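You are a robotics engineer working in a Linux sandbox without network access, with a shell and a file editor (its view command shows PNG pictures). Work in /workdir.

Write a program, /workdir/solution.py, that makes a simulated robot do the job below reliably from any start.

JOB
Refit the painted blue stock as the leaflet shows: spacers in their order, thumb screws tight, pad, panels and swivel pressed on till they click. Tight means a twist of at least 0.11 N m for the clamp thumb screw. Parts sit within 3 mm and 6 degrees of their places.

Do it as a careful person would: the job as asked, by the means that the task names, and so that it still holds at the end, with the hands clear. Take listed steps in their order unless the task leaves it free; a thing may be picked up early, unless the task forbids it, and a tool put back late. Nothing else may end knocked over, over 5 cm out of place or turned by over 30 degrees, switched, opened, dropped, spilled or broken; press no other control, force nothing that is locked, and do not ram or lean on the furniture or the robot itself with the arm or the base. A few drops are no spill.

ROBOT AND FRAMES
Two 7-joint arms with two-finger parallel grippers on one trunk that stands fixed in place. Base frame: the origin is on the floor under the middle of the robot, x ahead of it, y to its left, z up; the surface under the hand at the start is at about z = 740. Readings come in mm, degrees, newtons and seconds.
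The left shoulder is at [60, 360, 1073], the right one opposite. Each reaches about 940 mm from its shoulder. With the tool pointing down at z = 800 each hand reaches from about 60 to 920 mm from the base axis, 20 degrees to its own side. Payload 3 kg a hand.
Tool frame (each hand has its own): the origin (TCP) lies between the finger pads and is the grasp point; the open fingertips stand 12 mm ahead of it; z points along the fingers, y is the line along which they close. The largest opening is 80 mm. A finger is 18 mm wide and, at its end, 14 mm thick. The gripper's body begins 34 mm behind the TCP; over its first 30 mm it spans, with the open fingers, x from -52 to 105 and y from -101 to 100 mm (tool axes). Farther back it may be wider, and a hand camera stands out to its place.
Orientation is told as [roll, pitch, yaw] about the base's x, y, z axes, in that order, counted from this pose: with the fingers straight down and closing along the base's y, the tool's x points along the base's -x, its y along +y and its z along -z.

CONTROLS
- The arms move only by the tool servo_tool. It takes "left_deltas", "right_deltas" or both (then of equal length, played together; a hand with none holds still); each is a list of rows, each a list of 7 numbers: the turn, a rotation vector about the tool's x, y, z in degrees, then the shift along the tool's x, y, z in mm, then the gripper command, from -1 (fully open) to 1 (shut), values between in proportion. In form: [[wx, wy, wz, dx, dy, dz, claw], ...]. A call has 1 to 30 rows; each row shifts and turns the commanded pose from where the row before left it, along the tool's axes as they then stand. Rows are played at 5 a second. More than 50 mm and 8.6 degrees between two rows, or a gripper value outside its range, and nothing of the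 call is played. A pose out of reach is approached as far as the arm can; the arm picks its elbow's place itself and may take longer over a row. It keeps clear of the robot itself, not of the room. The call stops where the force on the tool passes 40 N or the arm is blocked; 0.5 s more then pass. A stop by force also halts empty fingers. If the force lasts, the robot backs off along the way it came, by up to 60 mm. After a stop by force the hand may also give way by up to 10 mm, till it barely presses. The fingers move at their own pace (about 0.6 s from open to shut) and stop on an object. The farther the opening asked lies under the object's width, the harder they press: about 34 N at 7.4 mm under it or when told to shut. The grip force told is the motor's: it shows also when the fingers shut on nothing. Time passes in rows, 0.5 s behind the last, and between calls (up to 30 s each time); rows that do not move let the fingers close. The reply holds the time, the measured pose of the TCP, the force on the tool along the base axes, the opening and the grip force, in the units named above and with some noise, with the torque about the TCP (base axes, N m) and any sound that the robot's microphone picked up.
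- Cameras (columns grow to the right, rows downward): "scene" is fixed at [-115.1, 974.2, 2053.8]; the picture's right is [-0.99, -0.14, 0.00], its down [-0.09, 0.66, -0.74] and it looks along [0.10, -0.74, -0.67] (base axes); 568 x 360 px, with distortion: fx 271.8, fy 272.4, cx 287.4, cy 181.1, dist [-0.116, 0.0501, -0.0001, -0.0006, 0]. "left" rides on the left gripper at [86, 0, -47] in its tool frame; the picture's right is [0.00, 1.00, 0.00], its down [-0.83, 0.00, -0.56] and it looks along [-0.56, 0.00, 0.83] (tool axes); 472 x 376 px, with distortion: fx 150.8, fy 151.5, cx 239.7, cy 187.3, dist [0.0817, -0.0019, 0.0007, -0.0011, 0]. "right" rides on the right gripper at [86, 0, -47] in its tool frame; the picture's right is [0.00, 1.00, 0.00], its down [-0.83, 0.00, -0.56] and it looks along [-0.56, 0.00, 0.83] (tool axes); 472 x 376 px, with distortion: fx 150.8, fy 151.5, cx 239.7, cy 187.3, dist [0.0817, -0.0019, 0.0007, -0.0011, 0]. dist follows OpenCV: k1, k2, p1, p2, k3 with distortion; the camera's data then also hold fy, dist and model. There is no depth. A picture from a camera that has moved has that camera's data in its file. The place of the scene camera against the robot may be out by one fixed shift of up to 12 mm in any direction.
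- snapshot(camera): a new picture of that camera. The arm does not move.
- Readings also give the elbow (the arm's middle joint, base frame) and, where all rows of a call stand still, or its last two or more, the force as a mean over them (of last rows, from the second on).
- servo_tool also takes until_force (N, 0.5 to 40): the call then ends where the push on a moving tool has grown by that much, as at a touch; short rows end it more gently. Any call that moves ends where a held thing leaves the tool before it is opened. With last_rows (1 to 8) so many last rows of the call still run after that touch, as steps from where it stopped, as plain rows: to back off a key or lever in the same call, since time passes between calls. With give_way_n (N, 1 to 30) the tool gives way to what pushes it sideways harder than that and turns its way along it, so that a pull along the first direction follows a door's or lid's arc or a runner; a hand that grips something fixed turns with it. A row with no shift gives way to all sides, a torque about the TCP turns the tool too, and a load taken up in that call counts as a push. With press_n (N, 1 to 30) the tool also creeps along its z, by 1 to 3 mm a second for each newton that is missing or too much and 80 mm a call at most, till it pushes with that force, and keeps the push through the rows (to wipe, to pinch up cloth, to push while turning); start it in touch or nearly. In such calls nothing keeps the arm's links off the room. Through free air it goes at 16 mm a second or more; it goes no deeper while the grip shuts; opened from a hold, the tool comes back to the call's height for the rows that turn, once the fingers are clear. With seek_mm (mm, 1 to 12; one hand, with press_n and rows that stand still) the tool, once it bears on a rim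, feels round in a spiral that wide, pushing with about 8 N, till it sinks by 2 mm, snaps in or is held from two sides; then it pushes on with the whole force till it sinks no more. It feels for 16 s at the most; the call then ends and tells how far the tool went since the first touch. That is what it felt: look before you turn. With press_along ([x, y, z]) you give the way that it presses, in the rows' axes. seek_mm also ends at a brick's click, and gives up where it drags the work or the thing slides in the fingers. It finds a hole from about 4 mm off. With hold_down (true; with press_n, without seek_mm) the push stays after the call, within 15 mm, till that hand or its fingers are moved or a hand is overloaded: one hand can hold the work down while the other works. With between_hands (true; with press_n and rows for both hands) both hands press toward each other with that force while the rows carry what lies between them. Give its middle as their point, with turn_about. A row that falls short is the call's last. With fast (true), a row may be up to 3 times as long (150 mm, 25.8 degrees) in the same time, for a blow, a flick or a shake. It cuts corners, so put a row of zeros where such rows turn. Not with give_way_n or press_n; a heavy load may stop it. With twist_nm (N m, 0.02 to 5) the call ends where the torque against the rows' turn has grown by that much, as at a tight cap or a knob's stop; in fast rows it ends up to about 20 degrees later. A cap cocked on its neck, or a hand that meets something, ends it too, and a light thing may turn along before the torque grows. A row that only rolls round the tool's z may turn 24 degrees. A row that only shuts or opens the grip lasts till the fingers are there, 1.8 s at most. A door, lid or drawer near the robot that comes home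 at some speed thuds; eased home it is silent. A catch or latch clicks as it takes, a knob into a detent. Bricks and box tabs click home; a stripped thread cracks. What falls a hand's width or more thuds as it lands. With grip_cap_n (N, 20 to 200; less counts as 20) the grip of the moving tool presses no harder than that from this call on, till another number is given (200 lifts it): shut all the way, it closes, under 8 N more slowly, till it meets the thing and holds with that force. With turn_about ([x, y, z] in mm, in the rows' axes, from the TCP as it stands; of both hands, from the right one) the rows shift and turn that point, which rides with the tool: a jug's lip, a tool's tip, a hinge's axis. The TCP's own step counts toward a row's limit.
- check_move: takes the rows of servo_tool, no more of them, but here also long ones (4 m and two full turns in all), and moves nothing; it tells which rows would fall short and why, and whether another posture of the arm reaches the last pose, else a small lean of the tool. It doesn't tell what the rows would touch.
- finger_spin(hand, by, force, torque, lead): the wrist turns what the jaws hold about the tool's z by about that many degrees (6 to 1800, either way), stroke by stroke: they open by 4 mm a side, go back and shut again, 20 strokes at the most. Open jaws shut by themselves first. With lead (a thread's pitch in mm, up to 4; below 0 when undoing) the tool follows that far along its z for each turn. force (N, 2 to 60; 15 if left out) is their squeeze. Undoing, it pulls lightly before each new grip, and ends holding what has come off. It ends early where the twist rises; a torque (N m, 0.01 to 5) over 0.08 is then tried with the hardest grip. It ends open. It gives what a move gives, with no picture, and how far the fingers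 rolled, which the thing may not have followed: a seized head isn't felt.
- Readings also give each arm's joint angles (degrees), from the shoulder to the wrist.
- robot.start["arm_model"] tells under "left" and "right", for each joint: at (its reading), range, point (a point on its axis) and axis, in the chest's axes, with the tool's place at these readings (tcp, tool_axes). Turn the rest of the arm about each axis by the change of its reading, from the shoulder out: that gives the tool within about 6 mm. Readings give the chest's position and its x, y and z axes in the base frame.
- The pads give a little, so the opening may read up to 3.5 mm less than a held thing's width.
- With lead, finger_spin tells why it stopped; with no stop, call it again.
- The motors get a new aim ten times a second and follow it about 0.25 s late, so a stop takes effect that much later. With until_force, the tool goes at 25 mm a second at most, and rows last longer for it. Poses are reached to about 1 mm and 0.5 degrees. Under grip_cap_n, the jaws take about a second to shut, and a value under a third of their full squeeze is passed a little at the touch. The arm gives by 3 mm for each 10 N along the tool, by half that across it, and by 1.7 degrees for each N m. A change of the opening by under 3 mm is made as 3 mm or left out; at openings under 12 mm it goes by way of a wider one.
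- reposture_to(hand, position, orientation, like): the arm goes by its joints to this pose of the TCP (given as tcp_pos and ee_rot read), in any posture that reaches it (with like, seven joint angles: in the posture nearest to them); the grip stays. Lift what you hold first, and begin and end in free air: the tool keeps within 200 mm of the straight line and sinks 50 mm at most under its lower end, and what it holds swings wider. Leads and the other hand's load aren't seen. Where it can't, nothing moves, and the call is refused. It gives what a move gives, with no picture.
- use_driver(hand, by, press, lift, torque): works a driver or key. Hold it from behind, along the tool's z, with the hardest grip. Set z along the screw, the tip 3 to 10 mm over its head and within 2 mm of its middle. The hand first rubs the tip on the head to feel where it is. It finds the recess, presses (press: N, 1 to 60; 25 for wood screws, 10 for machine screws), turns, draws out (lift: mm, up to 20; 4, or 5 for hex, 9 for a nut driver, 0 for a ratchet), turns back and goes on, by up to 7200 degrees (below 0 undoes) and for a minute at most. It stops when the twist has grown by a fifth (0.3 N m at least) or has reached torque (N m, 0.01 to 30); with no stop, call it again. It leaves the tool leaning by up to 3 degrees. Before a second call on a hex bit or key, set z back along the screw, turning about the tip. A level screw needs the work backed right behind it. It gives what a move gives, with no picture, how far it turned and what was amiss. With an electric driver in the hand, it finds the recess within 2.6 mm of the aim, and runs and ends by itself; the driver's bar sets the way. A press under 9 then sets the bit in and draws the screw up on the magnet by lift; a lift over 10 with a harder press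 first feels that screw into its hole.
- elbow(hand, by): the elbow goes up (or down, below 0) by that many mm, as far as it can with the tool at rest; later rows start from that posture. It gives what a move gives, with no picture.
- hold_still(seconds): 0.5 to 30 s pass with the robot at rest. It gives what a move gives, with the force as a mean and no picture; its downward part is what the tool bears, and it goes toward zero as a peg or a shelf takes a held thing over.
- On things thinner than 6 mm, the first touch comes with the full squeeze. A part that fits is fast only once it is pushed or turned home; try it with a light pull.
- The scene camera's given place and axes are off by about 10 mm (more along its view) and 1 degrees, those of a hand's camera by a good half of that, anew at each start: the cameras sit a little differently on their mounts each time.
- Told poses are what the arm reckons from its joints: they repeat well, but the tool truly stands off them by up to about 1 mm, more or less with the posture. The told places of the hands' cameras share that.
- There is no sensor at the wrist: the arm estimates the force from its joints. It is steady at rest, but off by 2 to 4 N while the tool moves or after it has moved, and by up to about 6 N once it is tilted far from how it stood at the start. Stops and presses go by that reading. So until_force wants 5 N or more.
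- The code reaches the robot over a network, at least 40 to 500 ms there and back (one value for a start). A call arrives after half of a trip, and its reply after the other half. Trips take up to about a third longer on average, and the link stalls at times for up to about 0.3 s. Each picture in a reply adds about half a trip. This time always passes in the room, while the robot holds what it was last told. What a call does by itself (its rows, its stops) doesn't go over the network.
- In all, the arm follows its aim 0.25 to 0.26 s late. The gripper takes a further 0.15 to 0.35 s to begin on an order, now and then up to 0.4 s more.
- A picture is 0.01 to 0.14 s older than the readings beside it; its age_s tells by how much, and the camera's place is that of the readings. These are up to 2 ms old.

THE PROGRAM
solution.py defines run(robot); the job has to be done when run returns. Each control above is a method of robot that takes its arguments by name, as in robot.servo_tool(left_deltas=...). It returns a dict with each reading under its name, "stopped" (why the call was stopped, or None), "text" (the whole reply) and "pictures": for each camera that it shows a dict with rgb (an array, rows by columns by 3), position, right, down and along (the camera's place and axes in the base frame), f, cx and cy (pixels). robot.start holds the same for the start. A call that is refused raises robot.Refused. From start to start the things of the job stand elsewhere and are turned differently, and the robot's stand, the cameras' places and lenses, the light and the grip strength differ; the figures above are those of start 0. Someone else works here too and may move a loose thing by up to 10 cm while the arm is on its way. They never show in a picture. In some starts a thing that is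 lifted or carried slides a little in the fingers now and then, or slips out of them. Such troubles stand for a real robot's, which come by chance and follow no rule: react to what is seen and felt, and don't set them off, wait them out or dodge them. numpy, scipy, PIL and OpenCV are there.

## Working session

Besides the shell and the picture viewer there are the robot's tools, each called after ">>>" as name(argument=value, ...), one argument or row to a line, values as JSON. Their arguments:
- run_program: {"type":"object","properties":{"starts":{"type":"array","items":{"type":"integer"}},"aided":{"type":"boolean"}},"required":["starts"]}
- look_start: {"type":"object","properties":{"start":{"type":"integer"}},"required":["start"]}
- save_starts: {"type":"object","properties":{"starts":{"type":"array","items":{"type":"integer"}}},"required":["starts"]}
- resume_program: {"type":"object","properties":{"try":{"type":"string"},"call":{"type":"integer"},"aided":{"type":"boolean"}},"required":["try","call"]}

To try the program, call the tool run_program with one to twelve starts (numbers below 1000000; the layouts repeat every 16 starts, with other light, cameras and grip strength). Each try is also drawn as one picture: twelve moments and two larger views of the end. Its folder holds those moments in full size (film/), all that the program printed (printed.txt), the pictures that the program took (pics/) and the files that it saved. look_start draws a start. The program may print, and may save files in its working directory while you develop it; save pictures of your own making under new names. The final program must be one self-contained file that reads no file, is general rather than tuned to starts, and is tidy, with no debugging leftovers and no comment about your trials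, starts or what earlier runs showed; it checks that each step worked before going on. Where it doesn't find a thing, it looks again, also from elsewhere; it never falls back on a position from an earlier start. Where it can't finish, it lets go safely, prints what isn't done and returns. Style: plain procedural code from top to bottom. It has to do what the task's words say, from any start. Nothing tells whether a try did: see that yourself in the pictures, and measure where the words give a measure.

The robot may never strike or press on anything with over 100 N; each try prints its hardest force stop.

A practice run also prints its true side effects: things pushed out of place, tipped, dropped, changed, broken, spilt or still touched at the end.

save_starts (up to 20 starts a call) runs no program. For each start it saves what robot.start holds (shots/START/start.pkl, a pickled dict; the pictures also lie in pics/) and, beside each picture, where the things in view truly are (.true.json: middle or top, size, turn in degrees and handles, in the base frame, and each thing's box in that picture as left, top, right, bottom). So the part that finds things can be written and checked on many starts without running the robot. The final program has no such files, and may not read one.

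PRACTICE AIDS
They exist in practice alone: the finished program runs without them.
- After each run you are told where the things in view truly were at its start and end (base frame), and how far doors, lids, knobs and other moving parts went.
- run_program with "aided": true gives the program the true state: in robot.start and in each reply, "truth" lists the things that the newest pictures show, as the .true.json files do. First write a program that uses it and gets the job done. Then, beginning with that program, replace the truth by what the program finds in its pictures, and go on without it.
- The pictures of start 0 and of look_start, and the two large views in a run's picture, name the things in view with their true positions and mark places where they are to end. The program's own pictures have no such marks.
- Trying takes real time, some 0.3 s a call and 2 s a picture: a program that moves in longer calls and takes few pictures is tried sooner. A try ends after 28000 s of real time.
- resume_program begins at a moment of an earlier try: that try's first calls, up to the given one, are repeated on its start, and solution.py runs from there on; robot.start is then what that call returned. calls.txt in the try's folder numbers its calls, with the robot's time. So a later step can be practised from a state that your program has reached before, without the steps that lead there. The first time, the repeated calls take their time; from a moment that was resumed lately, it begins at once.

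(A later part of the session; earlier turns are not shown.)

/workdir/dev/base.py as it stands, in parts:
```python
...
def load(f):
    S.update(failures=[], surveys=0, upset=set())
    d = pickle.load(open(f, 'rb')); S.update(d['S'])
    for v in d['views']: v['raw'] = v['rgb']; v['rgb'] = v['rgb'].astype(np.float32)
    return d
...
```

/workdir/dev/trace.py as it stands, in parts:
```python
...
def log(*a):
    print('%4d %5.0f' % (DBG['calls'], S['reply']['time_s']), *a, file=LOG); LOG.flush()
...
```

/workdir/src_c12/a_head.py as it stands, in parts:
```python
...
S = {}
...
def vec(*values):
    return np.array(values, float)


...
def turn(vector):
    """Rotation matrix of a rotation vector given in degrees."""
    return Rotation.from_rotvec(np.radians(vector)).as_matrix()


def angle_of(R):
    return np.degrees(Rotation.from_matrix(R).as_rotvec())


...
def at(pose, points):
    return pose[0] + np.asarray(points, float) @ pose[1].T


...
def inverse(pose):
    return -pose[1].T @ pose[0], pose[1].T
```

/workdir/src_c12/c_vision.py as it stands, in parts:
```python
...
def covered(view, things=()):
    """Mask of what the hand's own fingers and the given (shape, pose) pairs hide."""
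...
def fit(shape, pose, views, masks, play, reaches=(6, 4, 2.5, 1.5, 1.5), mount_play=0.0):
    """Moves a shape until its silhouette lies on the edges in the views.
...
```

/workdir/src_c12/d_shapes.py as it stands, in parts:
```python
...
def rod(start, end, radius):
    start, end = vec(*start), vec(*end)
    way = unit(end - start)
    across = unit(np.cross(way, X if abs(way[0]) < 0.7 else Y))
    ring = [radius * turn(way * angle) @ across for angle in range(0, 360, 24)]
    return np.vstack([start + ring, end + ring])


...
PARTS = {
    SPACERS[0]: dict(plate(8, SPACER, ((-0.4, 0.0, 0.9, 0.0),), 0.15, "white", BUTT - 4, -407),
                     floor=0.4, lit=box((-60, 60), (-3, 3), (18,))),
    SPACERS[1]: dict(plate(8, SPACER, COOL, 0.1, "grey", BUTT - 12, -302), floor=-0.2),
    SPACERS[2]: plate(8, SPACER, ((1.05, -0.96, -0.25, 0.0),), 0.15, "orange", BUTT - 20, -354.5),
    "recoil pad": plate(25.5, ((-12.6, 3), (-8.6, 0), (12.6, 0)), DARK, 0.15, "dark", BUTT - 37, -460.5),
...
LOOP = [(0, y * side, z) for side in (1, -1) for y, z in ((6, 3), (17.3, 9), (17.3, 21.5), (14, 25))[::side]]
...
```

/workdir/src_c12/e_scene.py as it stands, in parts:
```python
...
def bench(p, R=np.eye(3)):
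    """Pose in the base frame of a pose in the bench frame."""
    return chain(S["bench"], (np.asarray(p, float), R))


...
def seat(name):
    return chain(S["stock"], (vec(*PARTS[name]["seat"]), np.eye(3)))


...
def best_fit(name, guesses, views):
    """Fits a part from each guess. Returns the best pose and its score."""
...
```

View /workdir/v/a.png

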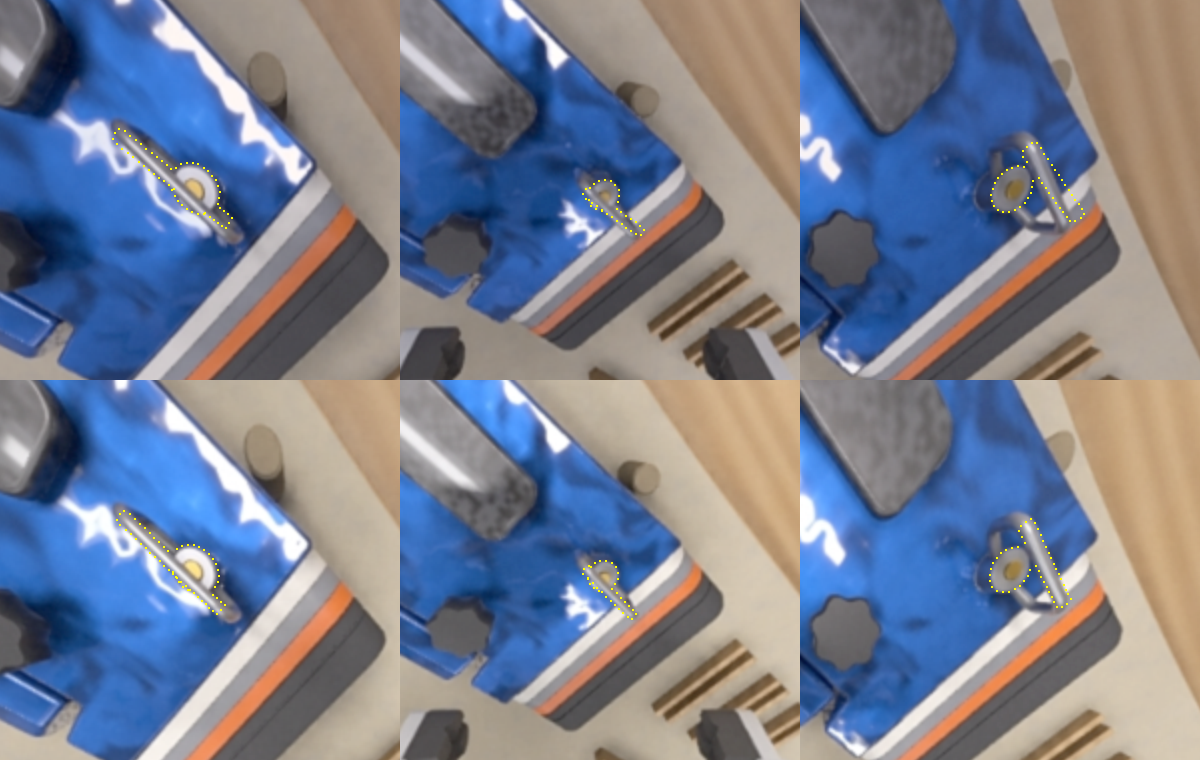

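```bash
cd /workdir && cat src/d_shapes.py src/c_vision.py
```

```text
# ---------------------------------------------------------------- shapes
# A part's axes are those of the stock once the part is seated. Its "tint" is the least of some mixes of
# red, green, blue and a constant, the colours taken against the board's beige; in it the part is bright.
# A grip is a closing axis, a place for the TCP, the width there and a cost.

def box(x, y, z):
    return np.array([(a, b, c) for a in x for b in y for c in z], float)


def skin(x, y, z, spacing):
    """Points on the faces of a box."""
    grids = [np.linspace(low, high, math.ceil((high - low) / spacing) + 1) for low, high in (x, y, z)]
    points = box(*grids)
    return points[(np.isin(points[:, 0], x) | np.isin(points[:, 1], y) | np.isin(points[:, 2], z))]


def slab(length, width, radius, layers):
    """Convex body over a rounded rectangle; layers are pairs of height and inset."""
    arc = np.radians(np.linspace(0, 90, 5))
    return np.vstack([np.c_[sx * (length / 2 - radius + (radius - inset) * np.cos(arc)),
                            sy * (width / 2 - radius + (radius - inset) * np.sin(arc)), np.full(5, z)]
                      for z, inset in layers for sx in (-1, 1) for sy in (-1, 1)])


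def rod(start, end, radius):
    start, end = vec(*start), vec(*end)
    way = unit(end - start)
    across = unit(np.cross(way, X if abs(way[0]) < 0.7 else Y))
    ring = [radius * turn(way * angle) @ across for angle in range(0, 360, 24)]
    return np.vstack([start + ring, end + ring])


def prism(corners, low, high):
    return np.array([(x, y, z) for x, y in corners for z in (low, high)], float)


def shape_of(pieces, tint, contrast=0.15, unseen=(), **more):
    points = np.vstack([*pieces, *unseen])
    return dict(pieces=pieces, tint=tint, contrast=contrast, points=points,
                hull=skin(*zip(points.min(0), points.max(0)), 9), **more)


TABLE, BOARD, AXIS, TOP = 740.0, 752.0, 785.0, 804.0
COOL = ((-1.05, 0.0, 0.85, 0.0),)
DARK = ((-1.05, 0.0, 0.42, 0.21), (0.9, 0.0, -0.7, 0.03))
STEEL = ((-1.05, 0.0, 0.85, 0.0), (0.9, 0.0, -0.7, 0.1))
ON_EDGE = turn(90 * X)

OUTLINE = np.array([
    (68.4, -166.7), (-64.9, -166.9), (-64.8, -142.2), (-45.1, -138.8), (-45.1, -10.5), (-61.6, -6.9), (-60.3, 30.3),
    (-56.1, 33.7), (-25.2, 29.6), (-7.4, 40.7), (-4.9, 48.9), (-6.4, 64.9), (-12.5, 70.9), (-46.4, 85.1),
    (-67.3, 114.5), (-68.5, 166.6), (-36.2, 166.4), (-33.3, 137.7), (-6.3, 123.5), (56.1, 128.0), (61.7, 123.4),
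    (59.1, 68.7), (47.5, 41.8)])
BUTT, COMB, ROD_TIPS, ROD_MIDDLE = -167.5, -45.7, -205.0, 1.8
STOCK = shape_of(
    [prism(OUTLINE[list(corners)], -19, 19) for corners in
     ((0, 1, 2, 3), (0, 3, 4, 8, 9, 22), (4, 5, 6, 7, 8), (9, 10, 11, 12, 18, 19, 20, 21, 22), (12, 13, 14, 17, 18),
      (14, 15, 16, 17))] + [rod((ROD_MIDDLE + x, BUTT, 0), (ROD_MIDDLE + x, ROD_TIPS, 0), 3) for x in (-37.5, 37.5)],
    COOL, 0.25, outline=np.c_[OUTLINE, np.full(len(OUTLINE), 18.5)])


def plate(width, layers, tint, contrast, colour, seat, home):
    grips = [(Y, (x, 0, 20), width - 0.8, abs(x) / 3) for x in (0, -20, 20)]
    return shape_of([slab(134, 38.5, 15, layers) @ ON_EDGE], tint, contrast, kind="plate", colour=colour, grips=grips,
                    angles=(0, 0), spins=[], seat=(ROD_MIDDLE, seat, 0), clear=-25 * Y, thickness=width,
                    home=(9, home, 771.5))


def thumb_screw(y):
    pieces = [slab(25.6, 25.6, 12.8, ((-5.8, 0), (3.8, 0), (5.8, 2))),
              rod((0, 0, -6), (0, 0, -14), 6.2), rod((0, 0, -14), (0, 0, -30.8), 2.7)]
    by_rim = [(turn(yaw * Z) @ Y, (0, 0, 0), 25.5, min(abs(yaw), 20) / 4) for yaw in (0, 8, -8, 16, -16, 60, -60)]
    by_faces = [(Z, (0, 0, 0), 11, 0), (turn(-23 * Y) @ Z, (1.5, 0, -3.6), 11, 1)]
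    return shape_of(pieces, DARK, kind="screw", colour="dark", angles=(-8, 53), seat=(-25.7, y, 35.7), clear=5.5 * Z,
                    grips=by_rim + by_faces, spins=[turn(yaw * Z) for yaw in range(30, 360, 30)], rest=turn(-67 * Y))


SPACER = ((-3.8, 0), (3.8, 0))
SPACERS = ("white spacer", "grey spacer", "orange spacer")
SCREWS = ("first thumb screw", "second thumb screw")
PARTS = {
    SPACERS[0]: dict(plate(8, SPACER, ((-0.4, 0.0, 0.9, 0.0),), 0.15, "white", BUTT - 4, -407),
                     floor=0.4, lit=box((-60, 60), (-3, 3), (18,))),
    SPACERS[1]: dict(plate(8, SPACER, COOL, 0.1, "grey", BUTT - 12, -302), floor=-0.2),
    SPACERS[2]: plate(8, SPACER, ((1.05, -0.96, -0.25, 0.0),), 0.15, "orange", BUTT - 20, -354.5),
    "recoil pad": plate(25.5, ((-12.6, 3), (-8.6, 0), (12.6, 0)), DARK, 0.15, "dark", BUTT - 37, -460.5),
    "cheek rest": shape_of(
        [np.vstack([box((x,), (-59.5, 59.5), (-z, z)) for x, z in ((16, 17.7), (0, 17.7), (-12.3, 11.5), (-14.5, 2))]),
         rod((16, -39, 0), (63.3, -39, 0), 3.9), rod((16, 39, 0), (63.3, 39, 0), 3.9)],
        COOL, unseen=[box((0, 16), (-59, 59), (-19, 19))], kind="cheek", colour="blue", angles=(0, 0),
        grips=[(X, (0.75, y, 4), 30.6, abs(y) / 3) for y in (0, -15, 15)],
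        spins=[], seat=(COMB - 16, -74.5, 0), clear=-35 * X),
    SCREWS[0]: thumb_screw(-35.5),
    SCREWS[1]: thumb_screw(-113.5),
    "rubber panel": shape_of(
        [slab(58, 38, 12, ((0, 3), (3, 0), (9, 0), (12.2, 3)))], DARK, unseen=[box((-20, 20), (-3, 3), (-8,))],
        kind="panel", colour="dark", thickness=12, angles=(-30, 30),
        grips=[(X, (0, y, 12), 56.5, abs(y) / 2) for y in (0, -8, 8)] + [(Y, (x, 0, 12), 37, 3 + abs(x) / 4) for x in (0, -13, 13)],
        spins=[turn(180 * Z)], seat=(24.0, 98.4, 19), clear=3.5 * Z),
    "carbon panel": shape_of(
        [slab(32, 110, 7.5, ((3.5, 0), (7.8, 0), (9.2, 1.5)))], DARK,
        unseen=[box((-3, 3), (-38, 38), (-8,)), box((-16, 16), (-55, 55), (0,))], kind="panel", colour="dark",
        thickness=9, angles=(-23, 23), grips=[(X, (0, y, 11.5), 31, abs(y) / 6) for y in (0, -15, 15, -30, 30)],
        spins=[turn(180 * Z)], seat=(24.3, -47.5, 19), clear=3.5 * Z),
    "swivel": shape_of(
        [rod((0, 0, 5), (0, 0, 7.2), 7), rod((0, -14.5, 25), (0, 14.5, 25), 1.9)], STEEL, 0.1,
        unseen=[rod((0, 0, -15.5), (0, 0, 5), 5), box((-2, 2), (-19, 19), (12, 22))], kind="swivel", colour="grey",
        grips=[(turn(facet * Z) @ X, (0, 0, 8.5), 12.8, 0) for facet in (11.25, -11.25)] + [(Y, (0, 0, 22), 37, 30)],
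        angles=(-30, 30), spins=[turn(180 * Z)], seat=(32.3, -144.4, 25.5), clear=0 * Z, home=(-157, 202.5, 779.5))}

# How each part looks after it has fallen over: the tilts to try, its height then, and the grips for taking it up.
# Such a grip is a closing axis, the way of the fingers, a place for the TCP and the width there.
LOOP = [(0, y * side, z) for side in (1, -1) for y, z in ((6, 3), (17.3, 9), (17.3, 21.5), (14, 25))[::side]]
OVER = [turn(180 * Y)]
FALLEN = {
    **{name: dict(PARTS[name], tilts=[turn(tilt * X) for tilt in (90, 72, 108)], height=PARTS[name]["thickness"] / 2,
                  grips=[(Z, -side * Y, (x, side * 9.5, 0), 38) for x in (-45, 45, -57, 57) for side in (1, -1)],
                  lit=PARTS[name]["pieces"][0], cants=(0, -10, 10)) for name in (*SPACERS, "recoil pad")},
    **{name: dict(PARTS[name], tilts=OVER, height=6,
                  grips=[(turn(yaw * Z) @ Y, Z, (0, 0, -21), 12) for yaw in range(0, 180, 30)]) for name in SCREWS},
    "cheek rest": dict(PARTS["cheek rest"], core=PARTS["cheek rest"]["pieces"][:1], play="flat", height=15.5,
                       unlit=[rod((46, y, 0), (63.3, y, 0), 3.9) for y in (-39, 39)],
                       grips=[(Y, -X, (48, y, 0), 7.5) for y in (-39, 39)],
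                       tilts=[turn(yaw * Z) @ turn(-tilt * Y) for tilt in (90, 122) for yaw in (0, 180)]),
    "rubber panel": dict(PARTS["rubber panel"], tilts=OVER, height=12,
                         grips=[(Y, Z, (x, 0, -1.3), 37) for x in (0, -14, 14)] + [(X, Z, (0, 0, -1.3), 56.5)]),
    "carbon panel": dict(PARTS["carbon panel"], tilts=OVER, height=9,
                         grips=[(X, Z, (0, y, -4.3), 31) for y in (-36, -18, 18, 36)]),
    "swivel": dict(PARTS["swivel"], play="rolling", height=7, tilts=[turn(yaw * Z) @ turn(85 * Y) for yaw in range(0, 360, 30)],
                   pieces=[rod((0, 0, -5.5), (0, 0, 7.2), 6.5), rod((0, 0, -15.5), (0, 0, -5.5), 3.4),
                           *(rod(a, b, 1.7) for a, b in zip(LOOP, LOOP[1:]))],
                   grips=[(R @ Y, R @ X, R @ vec(-7.5, 0, -8.5), 12.8) for R in (turn(roll * Z) for roll in (0, -18, 18))])}

WORK_BOARD = box((-200, 108), (-502, 356), (TABLE, BOARD))
FIXTURES = [box((-172, -142), (182, 337), (BOARD, 772)), box((-72, -21), (266, 288), (BOARD, 764)),
            box((43, 64), (227, 328), (BOARD, 764)), box((-111, -99), (-393, -291), (BOARD, 764))]
FIXTURES += [box((-36, 54), (y - 13, y + 13), (BOARD, 764)) for y in (-302, -354.5, -407)]
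PEGS = [rod((x, y, BOARD), (x, y, 788), 7.5)
        for x, y in ((-70, 14), (-77, 152), (-53, 174), (34, 133), (70, 97), (73, -140))]
NEIGHBOUR = [box((14, 330), (376, 700), (TABLE, 753)), box((60, 330), (425, 700), (TABLE, 800)),
             box((200, 330), (385, 700), (TABLE, 920))]
LEAFLET = [box((8 * i, 260), (-222, 222), (TABLE, TABLE + 11 * i + 6)) for i in range(25)]

GRIPPER_ROW = 335
CAMERA, SIGHT = vec(86, 0, -47), vec(-0.562, 0, 0.827)
FINGER = np.vstack([skin((-9, 9), (0, 14), (-3, 12.5), 4.7), skin((-10, 10), (0, 21), (-15, -9), 7),
                    skin((-13, 13), (0, 33), (-35, -25), 9)])
HAND_BODY = np.vstack([skin((-32, 32), (-101, 101), (-70, -33), 10), skin((-56, -25), (-18, 18), (-80, -43), 10),
                       skin((31, 108), (-18, 18), (-83, -33), 10), skin((-45, 45), (-90, 50), (-230, -110), 25)])


def finger_pieces(jaws):
    """The fingers as the hand's camera sees them."""
    tip = box((-9, 9), (0, 14), (-12, 12.5))
    link = np.vstack([box((-10, 10), (0, 17), (-8,)), box((-16, 16), (0, 45), (-35,))])
    return [(piece + Y * jaws / 2) * vec(1, side, 1) for piece in (tip, link) for side in (-1, 1)]


def hand_points(*openings):
    fingers = np.vstack([FINGER + Y * jaws / 2 for jaws in openings])
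    return np.vstack([fingers, fingers * vec(1, -1, 1), HAND_BODY])


# ---------------------------------------------------------------- pictures and silhouette fitting

def view_of(picture, camera, **more):
    """Bundles a picture with what is needed to project into it."""
    u, _, vt = np.linalg.svd(np.array([picture["right"], picture["down"], picture["along"]], float).T)
    return dict(camera=camera, told=(np.array(picture["position"], float), u @ vt), maps={},
                rgb=cv2.GaussianBlur(np.asarray(picture["rgb"], np.float32), (0, 0), 0.6), dist=picture["dist"],
                f=vec(picture["f"], picture["fy"]), middle=vec(picture["cx"], picture["cy"]), **more)


def snap(hand):
    picture = listen(S["robot"].snapshot(camera=hand))["pictures"][hand]
    return view_of(picture, hand, tool=tool(hand), jaws=opening(hand))


def eye(view, change=0.0):
    """Pose of the camera with the correction of its mount."""
    mount = S["mount"][view["camera"]] + change
    return chain(view["told"], (mount[:3], turn(mount[3:])))


def pixels(view, local):
    """Pixel places of points given in the camera's axes."""
    flat = local[..., :2] / np.maximum(local[..., 2:], 1.0)
    x, y = flat[..., 0], flat[..., 1]
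    k1, k2, p1, p2 = view["dist"][:4]
    r2 = np.minimum(x * x + y * y, 6.0)
    gain = 1 + k1 * r2 + k2 * r2 * r2
    bent = [x * gain + 2 * p1 * x * y + p2 * (r2 + 2 * x * x), y * gain + p1 * (r2 + 2 * y * y) + 2 * p2 * x * y]
    return np.stack(bent, -1) * view["f"] + view["middle"]


def project(view, points):
    return pixels(view, at(inverse(eye(view)), points))


def sample(image, uv, outside=0.0):
    uv = np.clip(uv, -50, 2000).astype(np.float32).reshape(-1, uv.shape[-2], 2)
    return cv2.remap(image, uv, None, cv2.INTER_LINEAR, borderValue=outside)


def tint(view, shape):
    """One-channel picture in which this shape is bright. For a pale one, a floor hides the edge of the board."""
    key = shape["tint"], shape.get("floor", -9.0)
    if key not in view["maps"]:
        colours, table = view["rgb"] / S["white"][view["camera"]], np.array(shape["tint"])
        view["maps"][key] = np.maximum((colours @ table[:, :3].T + table[:, 3]).min(2), key[1]).astype(np.float32)
    return view["maps"][key]


def along_edges(view, corners, seen_from, spacing=3.0):
    """Evenly spaced points on a closed polygon, with the edge that each lies on."""
    following = np.roll(corners, -1, 0)
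    uv = np.clip(pixels(view, at(seen_from, corners)), -300, 800)
    ends = np.concatenate([[0], np.cumsum(np.linalg.norm(np.roll(uv, -1, 0) - uv, axis=1))])
    steps = np.linspace(0, ends[-1], max(8, int(ends[-1] / spacing)), endpoint=False)
    edge = np.clip(np.searchsorted(ends, steps, "right") - 1, 0, len(corners) - 1)
    share = (steps - ends[edge]) / np.maximum(np.diff(ends)[edge], 1e-9)
    way = following[edge] - corners[edge]
    return corners[edge] + share[:, None] * way, way


def hull_of(view, piece, seen_from):
    """Points on the silhouette of a convex piece, with their edge directions."""
    local = at(seen_from, piece)
    flat = local[:, :2] / np.maximum(local[:, 2:], 1.0)
    order = cv2.convexHull(flat.astype(np.float32), returnPoints=False)[:, 0]
    return along_edges(view, piece[order], seen_from)


def paint(view, mask, pieces, pose):
    seen_from = chain(inverse(eye(view)), pose)
    for piece in pieces:
        if at(seen_from, piece)[:, 2].max() > 5:
            uv = pixels(view, at(seen_from, hull_of(view, piece, seen_from)[0]))
            cv2.fillPoly(mask, [np.round(np.clip(uv, -3000, 3000) * 8).astype(np.int32)], 1, shift=3)
    return mask


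def covered(view, things=()):
    """Mask of what the hand's own fingers and the given (shape, pose) pairs hide."""
    if "fingers" not in view["maps"]:
        mask = np.zeros(view["rgb"].shape[:2], np.uint8)
        if "tool" in view:
            paint(view, mask, finger_pieces(view["jaws"]), view["tool"])
            mask[GRIPPER_ROW:] = 1
        view["maps"]["fingers"] = mask
    mask = view["maps"]["fingers"].copy()
    for shape, pose in things:
        paint(view, mask, shape["pieces"], pose)
    return cv2.dilate(mask, np.ones((5, 5), np.uint8))


def contour(view, shape, pose, hidden):
    """Visible silhouette points in the shape's axes, their pixels and their outward normals."""
    seen_from = chain(inverse(eye(view)), pose)
    own = np.zeros_like(hidden)
    if "outline" in shape:
        points, ways = along_edges(view, shape["outline"], seen_from)
        sight = points - inverse(seen_from)[0]
        sight /= np.linalg.norm(sight, axis=1, keepdims=True)
        facing_away = (np.cross(Z, ways) * sight).sum(1) / np.linalg.norm(ways, axis=1) > 0.03
        points, ways = points[facing_away], ways[facing_away]
    else:
        points, ways = map(np.concatenate, zip(*(hull_of(view, piece, seen_from) for piece in shape["pieces"])))
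        paint(view, own, shape["pieces"], pose)
    local = at(seen_from, points)
    uv = pixels(view, local)
    tangent = pixels(view, at(seen_from, points + 0.01 * ways)) - uv
    normal = tangent[:, ::-1] * vec(1, -1) / np.maximum(np.linalg.norm(tangent, axis=1, keepdims=True), 1e-9)
    if not len(uv):
        return points, uv, normal
    free = (sample(hidden, uv + 2 * normal, 1)[0] + sample(hidden, uv - 2 * normal, 1)[0] == 0) & (local[:, 2] > 15)
    free &= sample(own, uv + 2 * normal)[0] == 0
    return points[free], uv[free], normal[free]


def find_edges(image, uv, normal, reach):
    """Offset and strength of the steepest fall of brightness along each normal."""
    steps = np.arange(-math.ceil(2 * reach) - 3, math.ceil(2 * reach) + 4) * 0.5
    line = uv[:, None] + steps[:, None] * normal[:, None]
    side = normal[:, None, ::-1] * vec(1, -1)
    profile = sum(sample(image, line + k * side, np.nan) for k in (-1, 0, 1)) / 3
    fall = np.nan_to_num(profile[:, :-4] - profile[:, 4:])
    steps, inner = steps[3:-3], fall[:, 1:-1]
    peak = (inner >= fall[:, :-2]) & (inner > fall[:, 2:])
    best = np.argmax(inner * peak * np.exp(-0.5 * (steps / reach) ** 2), axis=1)
    rows = np.arange(len(uv))
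    before, top, after = (fall[rows, best + k] for k in range(3))
    fine = 0.25 * (before - after) / np.minimum(before - 2 * top + after, -1e-6)
    return steps[best] + np.clip(fine, -0.5, 0.5), np.maximum(top, 0) * peak[rows, best]


def nudged(pose, change):
    return pose[0] + change[:3], turn(change[3:6]) @ pose[1]


def fit(shape, pose, views, masks, play, reaches=(6, 4, 2.5, 1.5, 1.5), mount_play=0.0):
    """Moves a shape until its silhouette lies on the edges in the views.

    play holds the expected errors of the pose (shift, then turn, along the base axes); with
    mount_play the camera's mount is corrected as well. Returns the pose and the share of the
    silhouette that found an edge.
    """
    play = np.concatenate([play, [0.3], mount_play * vec(1, 1, 1, 0.12, 0.12, 0.12)])
    loose = np.flatnonzero(play)
    total, support = np.zeros(13), 0.0
    for reach in reaches:
        slopes, misses, weights = [], [], []
        for view, mask in zip(views, masks):
            points, uv, normal = contour(view, shape, pose, mask)
            if len(points) < 4:
                continue
            offset, strength = find_edges(tint(view, shape), uv, normal, reach)
            local = at(inverse(eye(view)), at(pose, points))
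            slope = np.stack([((pixels(view, local + 0.05 * axis) - uv) * normal).sum(1) for axis in (X, Y, Z)], 1) / 0.05
            world = slope @ eye(view)[1].T
            slopes.append(np.hstack([world, np.radians(np.cross(points @ pose[1].T, world)), np.ones((len(uv), 1)),
                                     -slope, np.radians(np.cross(slope, local))]))
            misses.append(offset - total[6])
            weights.append(np.clip(strength / shape["contrast"], 0, 1) ** 2)
        if not slopes:
            return pose, 0.0
        slopes, misses, weights = np.vstack(slopes)[:, loose], np.concatenate(misses), np.concatenate(weights)
        change = np.zeros(13)
        for scale in (reach, reach / 2, reach / 4, reach / 4):
            trust = weights / (1 + ((misses - slopes @ change[loose]) / scale) ** 2)
            normal_matrix = slopes.T @ (slopes * trust[:, None]) + np.diag(play[loose] ** -2.0)
            change[loose] = np.linalg.solve(normal_matrix, slopes.T @ (trust * misses) - total[loose] / play[loose] ** 2)
        pose, total = nudged(pose, change), total + change
        if mount_play:
            S["mount"][views[0]["camera"]] = S["mount"][views[0]["camera"]] + change[7:]
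        support = np.mean(np.sqrt(weights) * np.exp(-0.5 * ((misses - slopes @ change[loose]) / 0.7) ** 2))
    return pose, support
```

```bash
cd /workdir && cat dev/base.py; cat > dev/swv.py <<'P'
exec(open('dev/base.py').read())
import glob
pos=[];neg=[];home=[]
for r in sorted(glob.glob('runs/078_start*')):
    L=open(r+'/log.txt').read().split('\n')
    for i,l in enumerate(L):
        m=re.search(r'fit (swivel|recoil pad) score (\S+) at \[ *(\S+) +(\S+) .*pics \[(\d+)\]',l)
        if m and '   stock' in L[i-1]:
            f=r+'/fit%03d.pkl'%int(m.group(5))
            if m.group(1)=='swivel' and float(m.group(3))>0: pos.append(f)
            elif m.group(1)=='swivel': home.append(f)
            else: neg.append(f)
def test(f,home=False):
    d=load(f); S['poses'].pop('swivel',None)
    g=bench(vec(*PARTS['swivel']['home']),turn(90*Z)) if home else seat('swivel')
    p,s=best_fit('swivel',[g],d['views'])
    return '%.2f/%.1f'%(s,np.abs(at(inverse(g),p[0])).max())
base=dict(PARTS['swivel'])
bar=base['pieces'][1]
full=[base['pieces'][0],bar]+[rod(a,b,1.7) for a,b in zip(LOOP,LOOP[1:]) if a[1]*b[1]>0]
for tag,ch in [('now',{}),('lit bar',dict(lit=bar)),('loop',dict(lit=bar,pieces=full)),('loop+body',dict(lit=bar,pieces=[rod((0,0,-6),(0,0,7.2),7)]+full[1:]))]:
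    PARTS['swivel']=dict(base,**ch)
    print(tag); print(' pos',*[test(f) for f in pos]); print(' neg',*[test(f) for f in neg]); print(' home',*[test(f,True) for f in home])
P
python3 dev/swv.py
```

```text
import pickle, glob, sys, time
from PIL import Image, ImageDraw
for f in sorted(glob.glob('/workdir/src/[a-j]_*.py')):
    exec(compile(open(f).read(), f, 'exec'))
np.set_printoptions(suppress=True, precision=2, linewidth=200)
RUNS = {int(d.split('start')[-1]): d for d in sorted(glob.glob('/workdir/runs/03[34]_start*'))}
def lv(f):
    p = pickle.load(open(f, 'rb'))
    return view_of(p, p['hand'], tool=p['tool'], jaws=p['w'], truth=p['truth'], raw=p['rgb'], name=f.split('/')[-1][:-4])
def lvs(s, pat): return [lv(f) for f in sorted(glob.glob(RUNS[s] + '/' + pat + '.pkl'))]
def tr(v, name):
    t = v['truth'] or []
    if isinstance(t, dict): t = t['things']
    return [x for x in t if name in x['name']]
def fresh():
    S['mount'] = {c: np.zeros(6) for c in ('left', 'right', 'scene')}; S['white'] = {c: vec(136, 125, 110) for c in ('left', 'right', 'scene')}
fresh()
def overlay(v, things, scale=3, crop=None, mask=None, g=0.7):
    im = Image.fromarray((255 * (v['raw'] / 255.) ** g).astype(np.uint8)); im = im.resize((im.width * scale, im.height * scale), Image.BICUBIC)
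    d = ImageDraw.Draw(im); m = covered(v) if mask is None else mask; alluv = []
    for shape, pose in things:
        p, uv, n = contour(v, shape, pose, m)
        alluv += list(uv)
        for (u, w) in (uv + 0.5) * scale - 0.5: d.rectangle([u - .5, w - .5, u + .5, w + .5], fill=(255, 255, 0))
    if crop:
        c = ((np.min(alluv, 0) + np.max(alluv, 0)) / 2 if alluv else vec(236, 188)) * scale
        im = im.crop((int(c[0] - crop[0] / 2), int(c[1] - crop[1] / 2), int(c[0] + crop[0] / 2), int(c[1] + crop[1] / 2)))
    return im
def sheet(ims, cols, out='/workdir/v/a.png', labels=None):
    w, h = max(i.width for i in ims), max(i.height for i in ims)
    W = Image.new('RGB', (w * cols, h * ((len(ims) + cols - 1) // cols)))
    for i, im in enumerate(ims):
        W.paste(im, (i % cols * w, i // cols * h))
        if labels: ImageDraw.Draw(W).text((i % cols * w + 3, i // cols * h + 3), str(labels[i]), fill=(0, 255, 0))
    W.save(out)
def flat(vs, o, u, w, a0, a1, b0, b1, res=0.25, grid=10, g=0.6, mode='median'):
    o, u, w = map(np.array, (o, u, w))
    a, b = np.meshgrid(np.arange(a0, a1, res), np.arange(b0, b1, res)); P = o + a[..., None] * u + b[..., None] * w
    ims = []
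    for v in vs:
        uv = project(v, P).astype(np.float32)
        im = cv2.remap(v['raw'], uv, None, cv2.INTER_CUBIC).astype(float); im[sample(covered(v), uv, 1) > 0] = np.nan; ims.append(im)
    return ims
def gridim(im, a0, a1, b0, b1, res, grid=10, g=0.6):
    im = Image.fromarray((255 * (np.nan_to_num(im).clip(0, 255) / 255.) ** g).astype(np.uint8)); d = ImageDraw.Draw(im)
    A = range(-(-a0 // grid) * grid, a1 + 1, grid)
    for b in range(-(-b0 // grid) * grid, b1 + 1, grid):
        d.text((0, (b - b0) / res - 5), str(b), fill=(255, 255, 0))
        for a in A:
            x, y = (a - a0) / res, (b - b0) / res; d.line([x - 1, y, x + 1, y], fill=(255, 0, 0)); d.line([x, y - 1, x, y + 1], fill=(255, 0, 0))
    for a in A: d.text(((a - a0) / res - 8, 0), str(a), fill=(255, 255, 0))
    return im

CAL = pickle.load(open('/workdir/dev/cal2.pkl', 'rb'))[1]
def setup(s):
    fresh()
    for h in HANDS: S['mount'][h] = CAL[s, h][0]
    S['stock'] = CAL[s, 'left'][1]
    S['bench'] = (S['stock'][0] * vec(1, 1, 0), turn(heading(S['stock'][1][:, 0]) * Z))
    for h in HANDS: S['white'][h] = board_colour(lvs(s, 'over_%s*' % h))
    S['poses'] = {n: bench(p['home'], turn(90 * Z) if n == 'swivel' else np.eye(3)) for n, p in PARTS.items() if 'home' in p}

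def rundir(s): return sorted(glob.glob('/workdir/runs/*_start%s' % s))[-1]
def load(f):
    S.update(failures=[], surveys=0, upset=set())
    d = pickle.load(open(f, 'rb')); S.update(d['S'])
    for v in d['views']: v['raw'] = v['rgb']; v['rgb'] = v['rgb'].astype(np.float32)
    return d
def fingers_on(im, v, scale):
    m = cv2.resize(covered(v), None, fx=scale, fy=scale, interpolation=cv2.INTER_NEAREST); e = m - cv2.erode(m, np.ones((3, 3), np.uint8))
    a = np.array(im); a[e > 0] = (255, 0, 0); return Image.fromarray(a)
now
 pos 0.23/0.7 0.25/0.9 0.20/1.3 0.19/0.8 0.49/0.8 0.24/0.4 0.19/0.7 0.19/0.4 0.22/1.1 0.18/0.5 0.47/0.7 0.48/0.8 0.47/0.7 0.23/0.8 0.24/0.4 0.21/1.6 0.21/0.8 0.22/1.2 0.22/1.5
 neg 0.00/0.0 0.07/5.5 0.00/0.0 0.08/5.5 0.00/0.0 0.23/11.6 0.00/0.0 0.06/1.8 0.00/0.0 0.09/5.3 0.00/0.0 0.06/2.3 0.00/0.0 0.07/5.7 0.00/0.0 0.09/5.8 0.00/0.0 0.11/5.7 0.00/0.0 0.05/2.3 0.00/0.0 0.28/12.0 0.00/0.0 0.10/4.5
 home 0.47/1.4 0.46/0.5 0.40/2.2 0.43/1.3 0.39/1.3 0.39/1.5 0.46/1.0 0.41/1.2 0.30/1.6 0.44/1.6 0.40/1.6 0.39/1.6
lit bar
 pos 0.35/0.7 0.38/0.9 0.30/1.3 0.28/0.8 0.44/0.8 0.35/0.4 0.26/0.7 0.29/0.4 0.30/1.1 0.28/0.5 0.40/0.7 0.47/0.8 0.46/0.7 0.35/0.8 0.34/0.4 0.33/1.6 0.30/0.8 0.33/1.2 0.32/1.5
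 neg 0.00/0.0 0.01/5.5 0.00/0.0 0.01/5.5 0.00/0.0 0.07/11.6 0.00/0.0 0.01/1.8 0.00/0.0 0.01/5.3 0.00/0.0 0.01/2.3 0.00/0.0 0.01/5.7 0.00/0.0 0.03/5.8 0.00/0.0 0.02/5.7 0.00/0.0 0.01/2.3 0.00/0.0 0.06/12.0 0.00/0.0 0.02/4.5
 home 0.56/1.4 0.53/0.5 0.51/2.2 0.48/1.3 0.48/1.3 0.48/1.5 0.54/1.0 0.48/1.2 0.36/1.6 0.53/1.6 0.45/1.6 0.51/1.6
loop
 pos 0.49/0.8 0.57/0.9 0.46/1.2 0.49/0.8 0.54/1.0 0.54/1.0 0.48/0.9 0.50/1.1 0.46/1.1 0.49/0.4 0.56/0.4 0.62/0.6 0.60/0.5 0.52/0.9 0.53/0.9 0.45/1.6 0.46/1.1 0.52/1.0 0.46/1.4
 neg 0.00/0.0 0.01/5.9 0.00/0.0 0.01/2.7 0.00/0.0 0.02/5.0 0.00/0.0 0.01/1.7 0.00/0.0 0.01/1.1 0.00/0.0 0.02/2.4 0.00/0.0 0.01/5.1 0.00/0.0 0.02/1.8 0.00/0.0 0.02/1.6 0.00/0.0 0.01/2.5 0.00/0.0 0.02/4.9 0.00/0.0 0.01/1.8
 home 0.49/1.4 0.48/0.5 0.43/2.4 0.53/1.4 0.45/1.3 0.43/1.4 0.55/1.1 0.42/1.3 0.38/1.8 0.48/1.5 0.47/1.7 0.43/1.8
loop+body
 pos 0.48/0.7 0.62/1.1 0.46/0.9 0.50/0.9 0.49/0.8 0.54/1.3 0.51/1.3 0.52/1.4 0.49/0.9 0.49/0.7 0.51/0.3 0.56/0.6 0.56/0.6 0.57/1.2 0.52/0.5 0.40/1.1 0.47/0.6 0.53/1.0 0.43/0.8
 neg 0.00/0.0 0.02/1.1 0.00/0.0 0.02/5.0 0.00/1.1 0.03/2.3 0.00/0.0 0.02/1.5 0.00/0.0 0.02/1.0 0.00/0.0 0.03/1.3 0.00/0.0 0.02/1.1 0.00/0.0 0.03/0.2 0.00/0.0 0.03/0.7 0.00/0.0 0.03/1.1 0.00/0.5 0.03/4.9 0.00/0.0 0.02/4.6
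 home 0.45/1.4 0.44/0.5 0.40/2.4 0.51/1.4 0.42/1.4 0.41/1.4 0.50/1.1 0.39/1.3 0.35/2.0 0.46/1.4 0.42/1.8 0.40/1.8
```

```bash
cd /workdir && cat > dev/swv2.py <<'P'
exec(open('dev/base.py').read())
import glob
base=dict(PARTS['swivel']); bar=base['pieces'][1]
full=[base['pieces'][0],bar]+[rod(a,b,1.7) for a,b in zip(LOOP,LOOP[1:]) if a[1]*b[1]>0]
for f in sorted(glob.glob('runs/07[68]_start*/hand*.pkl')):
    d=pickle.load(open(f,'rb'))
    if d['name']!='swivel': continue
    out=[]
    for pieces in (base['pieces'],full):
        d=load(f); view=d['views'][0]; held=d['before']; sh=dict(base,pieces=pieces)
        fits = [fit(sh, (held[0] + slide * Z, held[1]), [view], [covered(view)], vec(0.6, 0.5, 2.5, 0.7, 2.5, 1),(4, 2.5, 1.5, 1.5)) for slide in (0, 3.5, 7)]
        pose, support = max(fits, key=lambda result: result[1] - 0.01 * np.linalg.norm(result[0][0] - held[0]))
        out.append('%s %s %.2f'%(pose[0]-held[0], angle_of(pose[1]@held[1].T).round(1), support))
    print(f[5:-4], ' | '.join(out))
P
python3 dev/swv2.py
```

```text
076_start56/hand216 [-0.    0.26  1.42] [0.2 1.4 0.2] 0.37 | [0.   0.22 1.25] [0.2 1.2 0.2] 0.62
076_start59/hand342 [0.01 0.07 4.58] [ 0.1 -0.1 -0. ] 0.24 | [-0.07  0.21  4.91] [ 0.1  0.8 -0.5] 0.45
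076_start59/hand343 [ 0.05 -0.11  7.06] [-0.1  1.6 -0.1] 0.39 | [-0.06  0.54  5.69] [ 0.2 -0.2 -0.7] 0.40
076_start59/hand361 [-0.1  -0.03  2.37] [ 0.1  1.3 -0.4] 0.36 | [-0.11 -0.04  2.46] [ 0.1  1.6 -0.4] 0.52
076_start60/hand219 [ 0.02 -0.05  0.83] [-0.   0.5  0.3] 0.45 | [-0.02 -0.33  0.24] [-0.2  0.7  0.3] 0.64
078_start61/hand148 [-0.06  0.36 -0.4 ] [0.3 1.4 0. ] 0.38 | [-0.06  0.38 -0.54] [0.2 1.2 0. ] 0.67
078_start62/hand153 [0.03 0.02 1.05] [ 0.   0.1 -0. ] 0.42 | [-0.   -0.51  0.2 ] [-0.2  0.9 -0.3] 0.67
078_start63/hand157 [-0.05  0.2  -0.57] [ 0.2  0.3 -0.1] 0.44 | [-0.01  0.37 -0.02] [ 0.3  0.5 -0.2] 0.70
078_start64/hand140 [-0.01  0.18 -2.06] [0.1 0.8 0.2] 0.41 | [ 0.    0.72 -0.33] [ 0.5  2.2 -0. ] 0.60
078_start65/hand144 [-0.01  0.47  0.35] [0.4 1.7 0.1] 0.38 | [-0.08  0.44 -0.07] [0.3 2.6 0.3] 0.67
078_start66/hand297 [-0.02 -0.05 -0.76] [-0.   0.9  0.4] 0.39 | [-0.02 -0.2  -1.03] [-0.1  0.8  0.3] 0.65
078_start67/hand160 [-0.01  0.18 -1.2 ] [ 0.2 -0.3  0.1] 0.34 | [0.04 0.69 0.63] [ 0.6  1.3 -0.5] 0.68
078_start68/hand139 [-0.    0.1   0.38] [0.1 0.6 0. ] 0.41 | [-0.01 -0.   -0.13] [-0.   0.7  0. ] 0.57
078_start69/hand155 [-0.06  0.22 -2.06] [ 0.2 -0.  -0.2] 0.30 | [-0.09  0.66 -1.09] [0.6 0.4 0.1] 0.59
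078_start70/hand144 [-0.02  0.2  -0.42] [0.2 0.8 0.1] 0.42 | [-0.04  0.57  0.12] [ 0.2  0.6 -0.4] 0.67
078_start71/hand143 [0.01 0.1  0.71] [0.1 1.4 0.3] 0.40 | [-0.07 -0.06  0.58] [0.1 1.5 0.1] 0.67
078_start72/hand161 [-0.    0.12 -0.36] [0.1 0.4 0.1] 0.26 | [-0.02 -0.07 -0.96] [-0.  -0.3  0.1] 0.52
```

```bash
cd /workdir && awk '/PART second thumb/{f=1} /PART rubber/{f=0} f' runs/078_start66/log.txt | grep -v "     feel\|score -\?0.0\|SHORT" | cut -c1-200 | uniq -f2 | head -60
```

```text
 716  1151 PART second thumb screw real 657
 728  1161    stock [ -0.5   1.4 785.6] yaw -0.1 err [-0.4 -1.3  0.6] yaw 0.0
 743  1175    fit second thumb screw score 0.52 at [ 55.2 136.  766.6] yaw -163.3 tilt 88.3 | err [ 0.2 -1.7  1.3] true yaw 153.0 tilt 90 pics [112]
 756  1211    fit rubber panel score 0.84 at [ -9.3 249.5 761. ] yaw -87.6 tilt 23.1 | err [ 0.  -1.1  1. ] true yaw -178.0 tilt 25 pics [115]
 757  1211   carry rubber panel to [-120.   70.  760.] yaw -0
 757  1211   pick left rubber panel cost 5.9 lean [-1.3 23. ] yaw 2 at [ 0.  0. 16.] cant 0
 764  1239     shut on 54.8 miss [-0.   0.4  0.1] F [ 2.1 -0.3  0.9] J [-11.8, 41.2, 9.4, 102.3, -7.2, 60.4, 3.7]
 765  1241    picked w 54.8
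 769  1246    inhand rubber panel shift [-0.2 -0.1  0.2] turn [0.1 1.4 0.1] w 54.8 at [-119.8   69.9  810.7] yaw -90.2 tilt 1.1 | err [ 0.5 -0.6  0.7] true yaw 180.0 tilt 1 pic 119
 788  1271    fit second thumb screw score 0.52 at [ 55.1 136.2 766.6] yaw -169.5 tilt 89.0 | err [ 0.1 -1.5  1.4] true yaw 153.0 tilt 90 pics [120]
 788  1271 TROUBLE <run_path>.Trouble: the second thumb screw cannot be gripped for its seat ['f', 'refit', 'bring', 'fetch']
 790  1298 PART second thumb screw real 804
 790  1298   survey
 820  1331    leaflet [206.  44.   0.] 1.4 score 0.59
 820  1331   recover second thumb screw
 835  1350    fit second thumb screw score 0.54 at [ 55.  136.1 766.8] yaw 65.9 tilt 89.3 | err [ 0.  -1.5  1.7] true yaw 153.0 tilt 90 pics [130]
 835  1350    fit second thumb screw score 0.55 at [ 55.  136.1 766.8] yaw -165.3 tilt 89.2 | err [ 0.1 -1.6  1.6] true yaw 153.0 tilt 90 pics [130]
 835  1350    fit second thumb screw score 0.10 at [-11.8 156.6 814.9] yaw 61.2 tilt 58.8 | err [-77.3  -1.6  43.4] true yaw 153.0 tilt 90 pics [130]
 835  1350    fit second thumb screw score 0.21 at [ 55.6 137.4 765.3] yaw 178.7 tilt 165.2 | err [-3.9 -8.4 12.4] true yaw 153.0 tilt 90 pics [130]
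 848  1365    stock [ -0.5   1.  785.5] yaw -0.0 err [-0.4 -1.7  0.5] yaw 0.0
 861  1377    fit second thumb screw score 0.54 at [ 55.1 136.  766.5] yaw 170.0 tilt 88.5 | err [ 0.1 -1.6  1.1] true yaw 153.0 tilt 90 pics [136]
 861  1377 TROUBLE <run_path>.Trouble: the second thumb screw cannot be gripped for its seat ['f', 'refit', 'bring', 'fetch']
 863  1404 PART second thumb screw real 876
 863  1404   survey
 893  1438    leaflet [206.  48.   0.] 1.4 score 0.59
 893  1438   recover second thumb screw
 907  1456    fit second thumb screw score 0.52 at [ 55.  136.  766.4] yaw 122.5 tilt 89.1 | err [ 0.  -1.7  1.2] true yaw 153.0 tilt 90 pics [146]
 907  1456    fit second thumb screw score 0.51 at [ 55.  135.9 766.4] yaw -106.0 tilt 88.8 | err [ 0.1 -1.7  1.2] true yaw 153.0 tilt 90 pics [146]
 907  1456    fit second thumb screw score 0.10 at [-10.8 155.7 815.4] yaw -12.3 tilt 74.5 | err [-82.2  12.4  47.1] true yaw 153.0 tilt 90 pics [146]
 907  1456    fit second thumb screw score 0.21 at [ 55.6 137.2 764.8] yaw -179.2 tilt 165.1 | err [-3.8 -8.6 11.9] true yaw 153.0 tilt 90 pics [146]
 920  1470    stock [ -0.4   0.9 785.6] yaw -0.1 err [-0.3 -1.8  0.6] yaw 0.0
 935  1485    fit second thumb screw score 0.51 at [ 55.1 136.  766.6] yaw 107.0 tilt 89.1 | err [ 0.2 -1.6  1.4] true yaw 153.0 tilt 90 pics [152]
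 935  1485 TROUBLE <run_path>.Trouble: the second thumb screw cannot be gripped for its seat ['f', 'refit', 'bring', 'fetch']
 937  1511 PART second thumb screw real 949
 937  1511   survey
 967  1546    leaflet [206.  48.   0.] 1.4 score 0.61
 967  1546   recover second thumb screw
 980  1564    fit second thumb screw score 0.53 at [ 55.2 136.2 766.8] yaw 123.3 tilt 88.7 | err [ 0.2 -1.4  1.5] true yaw 153.0 tilt 90 pics [162]
 980  1564    fit second thumb screw score 0.29 at [ 57.8 137.4 768.3] yaw -33.4 tilt 69.7 | err [-14.4  -9.1  -1. ] true yaw 153.0 tilt 90 pics [162]
 980  1564    fit second thumb screw score 0.20 at [ 55.8 137.7 765. ] yaw 173.7 tilt 173.7 | err [-4.6 -9.7 12.4] true yaw 153.0 tilt 90 pics [162]
 993  1579    stock [ -0.5   1.2 785.4] yaw -0.0 err [-0.4 -1.5  0.4] yaw 0.0
1006  1592    fit second thumb screw score 0.52 at [ 55.1 136.  766.1] yaw 113.2 tilt 89.2 | err [ 0.1 -1.6  1. ] true yaw 153.0 tilt 90 pics [168]
1006  1592 TROUBLE <run_path>.Trouble: the second thumb screw cannot be gripped for its seat ['f', 'refit', 'bring', 'fetch']
1008  1622 PART second thumb screw real 1025
1008  1622   survey
1038  1656    leaflet [206.  48.   0.] 1.4 score 0.60
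1038  1656   recover second thumb screw
1054  1676    fit second thumb screw score 0.51 at [ 54.9 136.  766.5] yaw 129.3 tilt 89.0 | err [-0.  -1.7  1.3] true yaw 153.0 tilt 90 pics [178]
1054  1676    fit second thumb screw score 0.51 at [ 55.  135.9 766.6] yaw -144.4 tilt 88.9 | err [-0.  -1.7  1.3] true yaw 153.0 tilt 90 pics [178]
1054  1676    fit second thumb screw score 0.21 at [ 55.6 137.3 764.8] yaw 178.8 tilt 166.6 | err [-3.9 -8.8 12. ] true yaw 153.0 tilt 90 pics [178]
1067  1691    stock [ -0.6   1.  785.4] yaw 0.1 err [-0.5 -1.6  0.4] yaw 0.0
1080  1704    fit second thumb screw score 0.53 at [ 55.  136.1 766. ] yaw 87.1 tilt 88.9 | err [ 0.  -1.6  0.8] true yaw 153.0 tilt 90 pics [184]
1080  1704 TROUBLE <run_path>.Trouble: the second thumb screw cannot be gripped for its seat ['f', 'refit', 'bring', 'fetch']
1082  1727 PART second thumb screw real 1086
1082  1727   survey
1112  1760    leaflet [206.  48.   0.] 1.4 score 0.59
1112  1760   recover second thumb screw
1127  1778    fit second thumb screw score 0.55 at [ 55.  136.  766.3] yaw 40.9 tilt 88.8 | err [-0.  -1.7  1. ] true yaw 153.0 tilt 90 pics [194]
1127  1778    fit second thumb screw score 0.30 at [ 56.3 138.6 766.2] yaw -84.7 tilt 88.8 | err [1.3 0.9 0.9] true yaw 153.0 tilt 90 pics [194]
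1127  1778    fit second thumb screw score 0.10 at [-11.7 155.  814.3] yaw -12.2 tilt 74.3 | err [-83.1  11.7  45.9] true yaw 153.0 tilt 90 pics [194]
```

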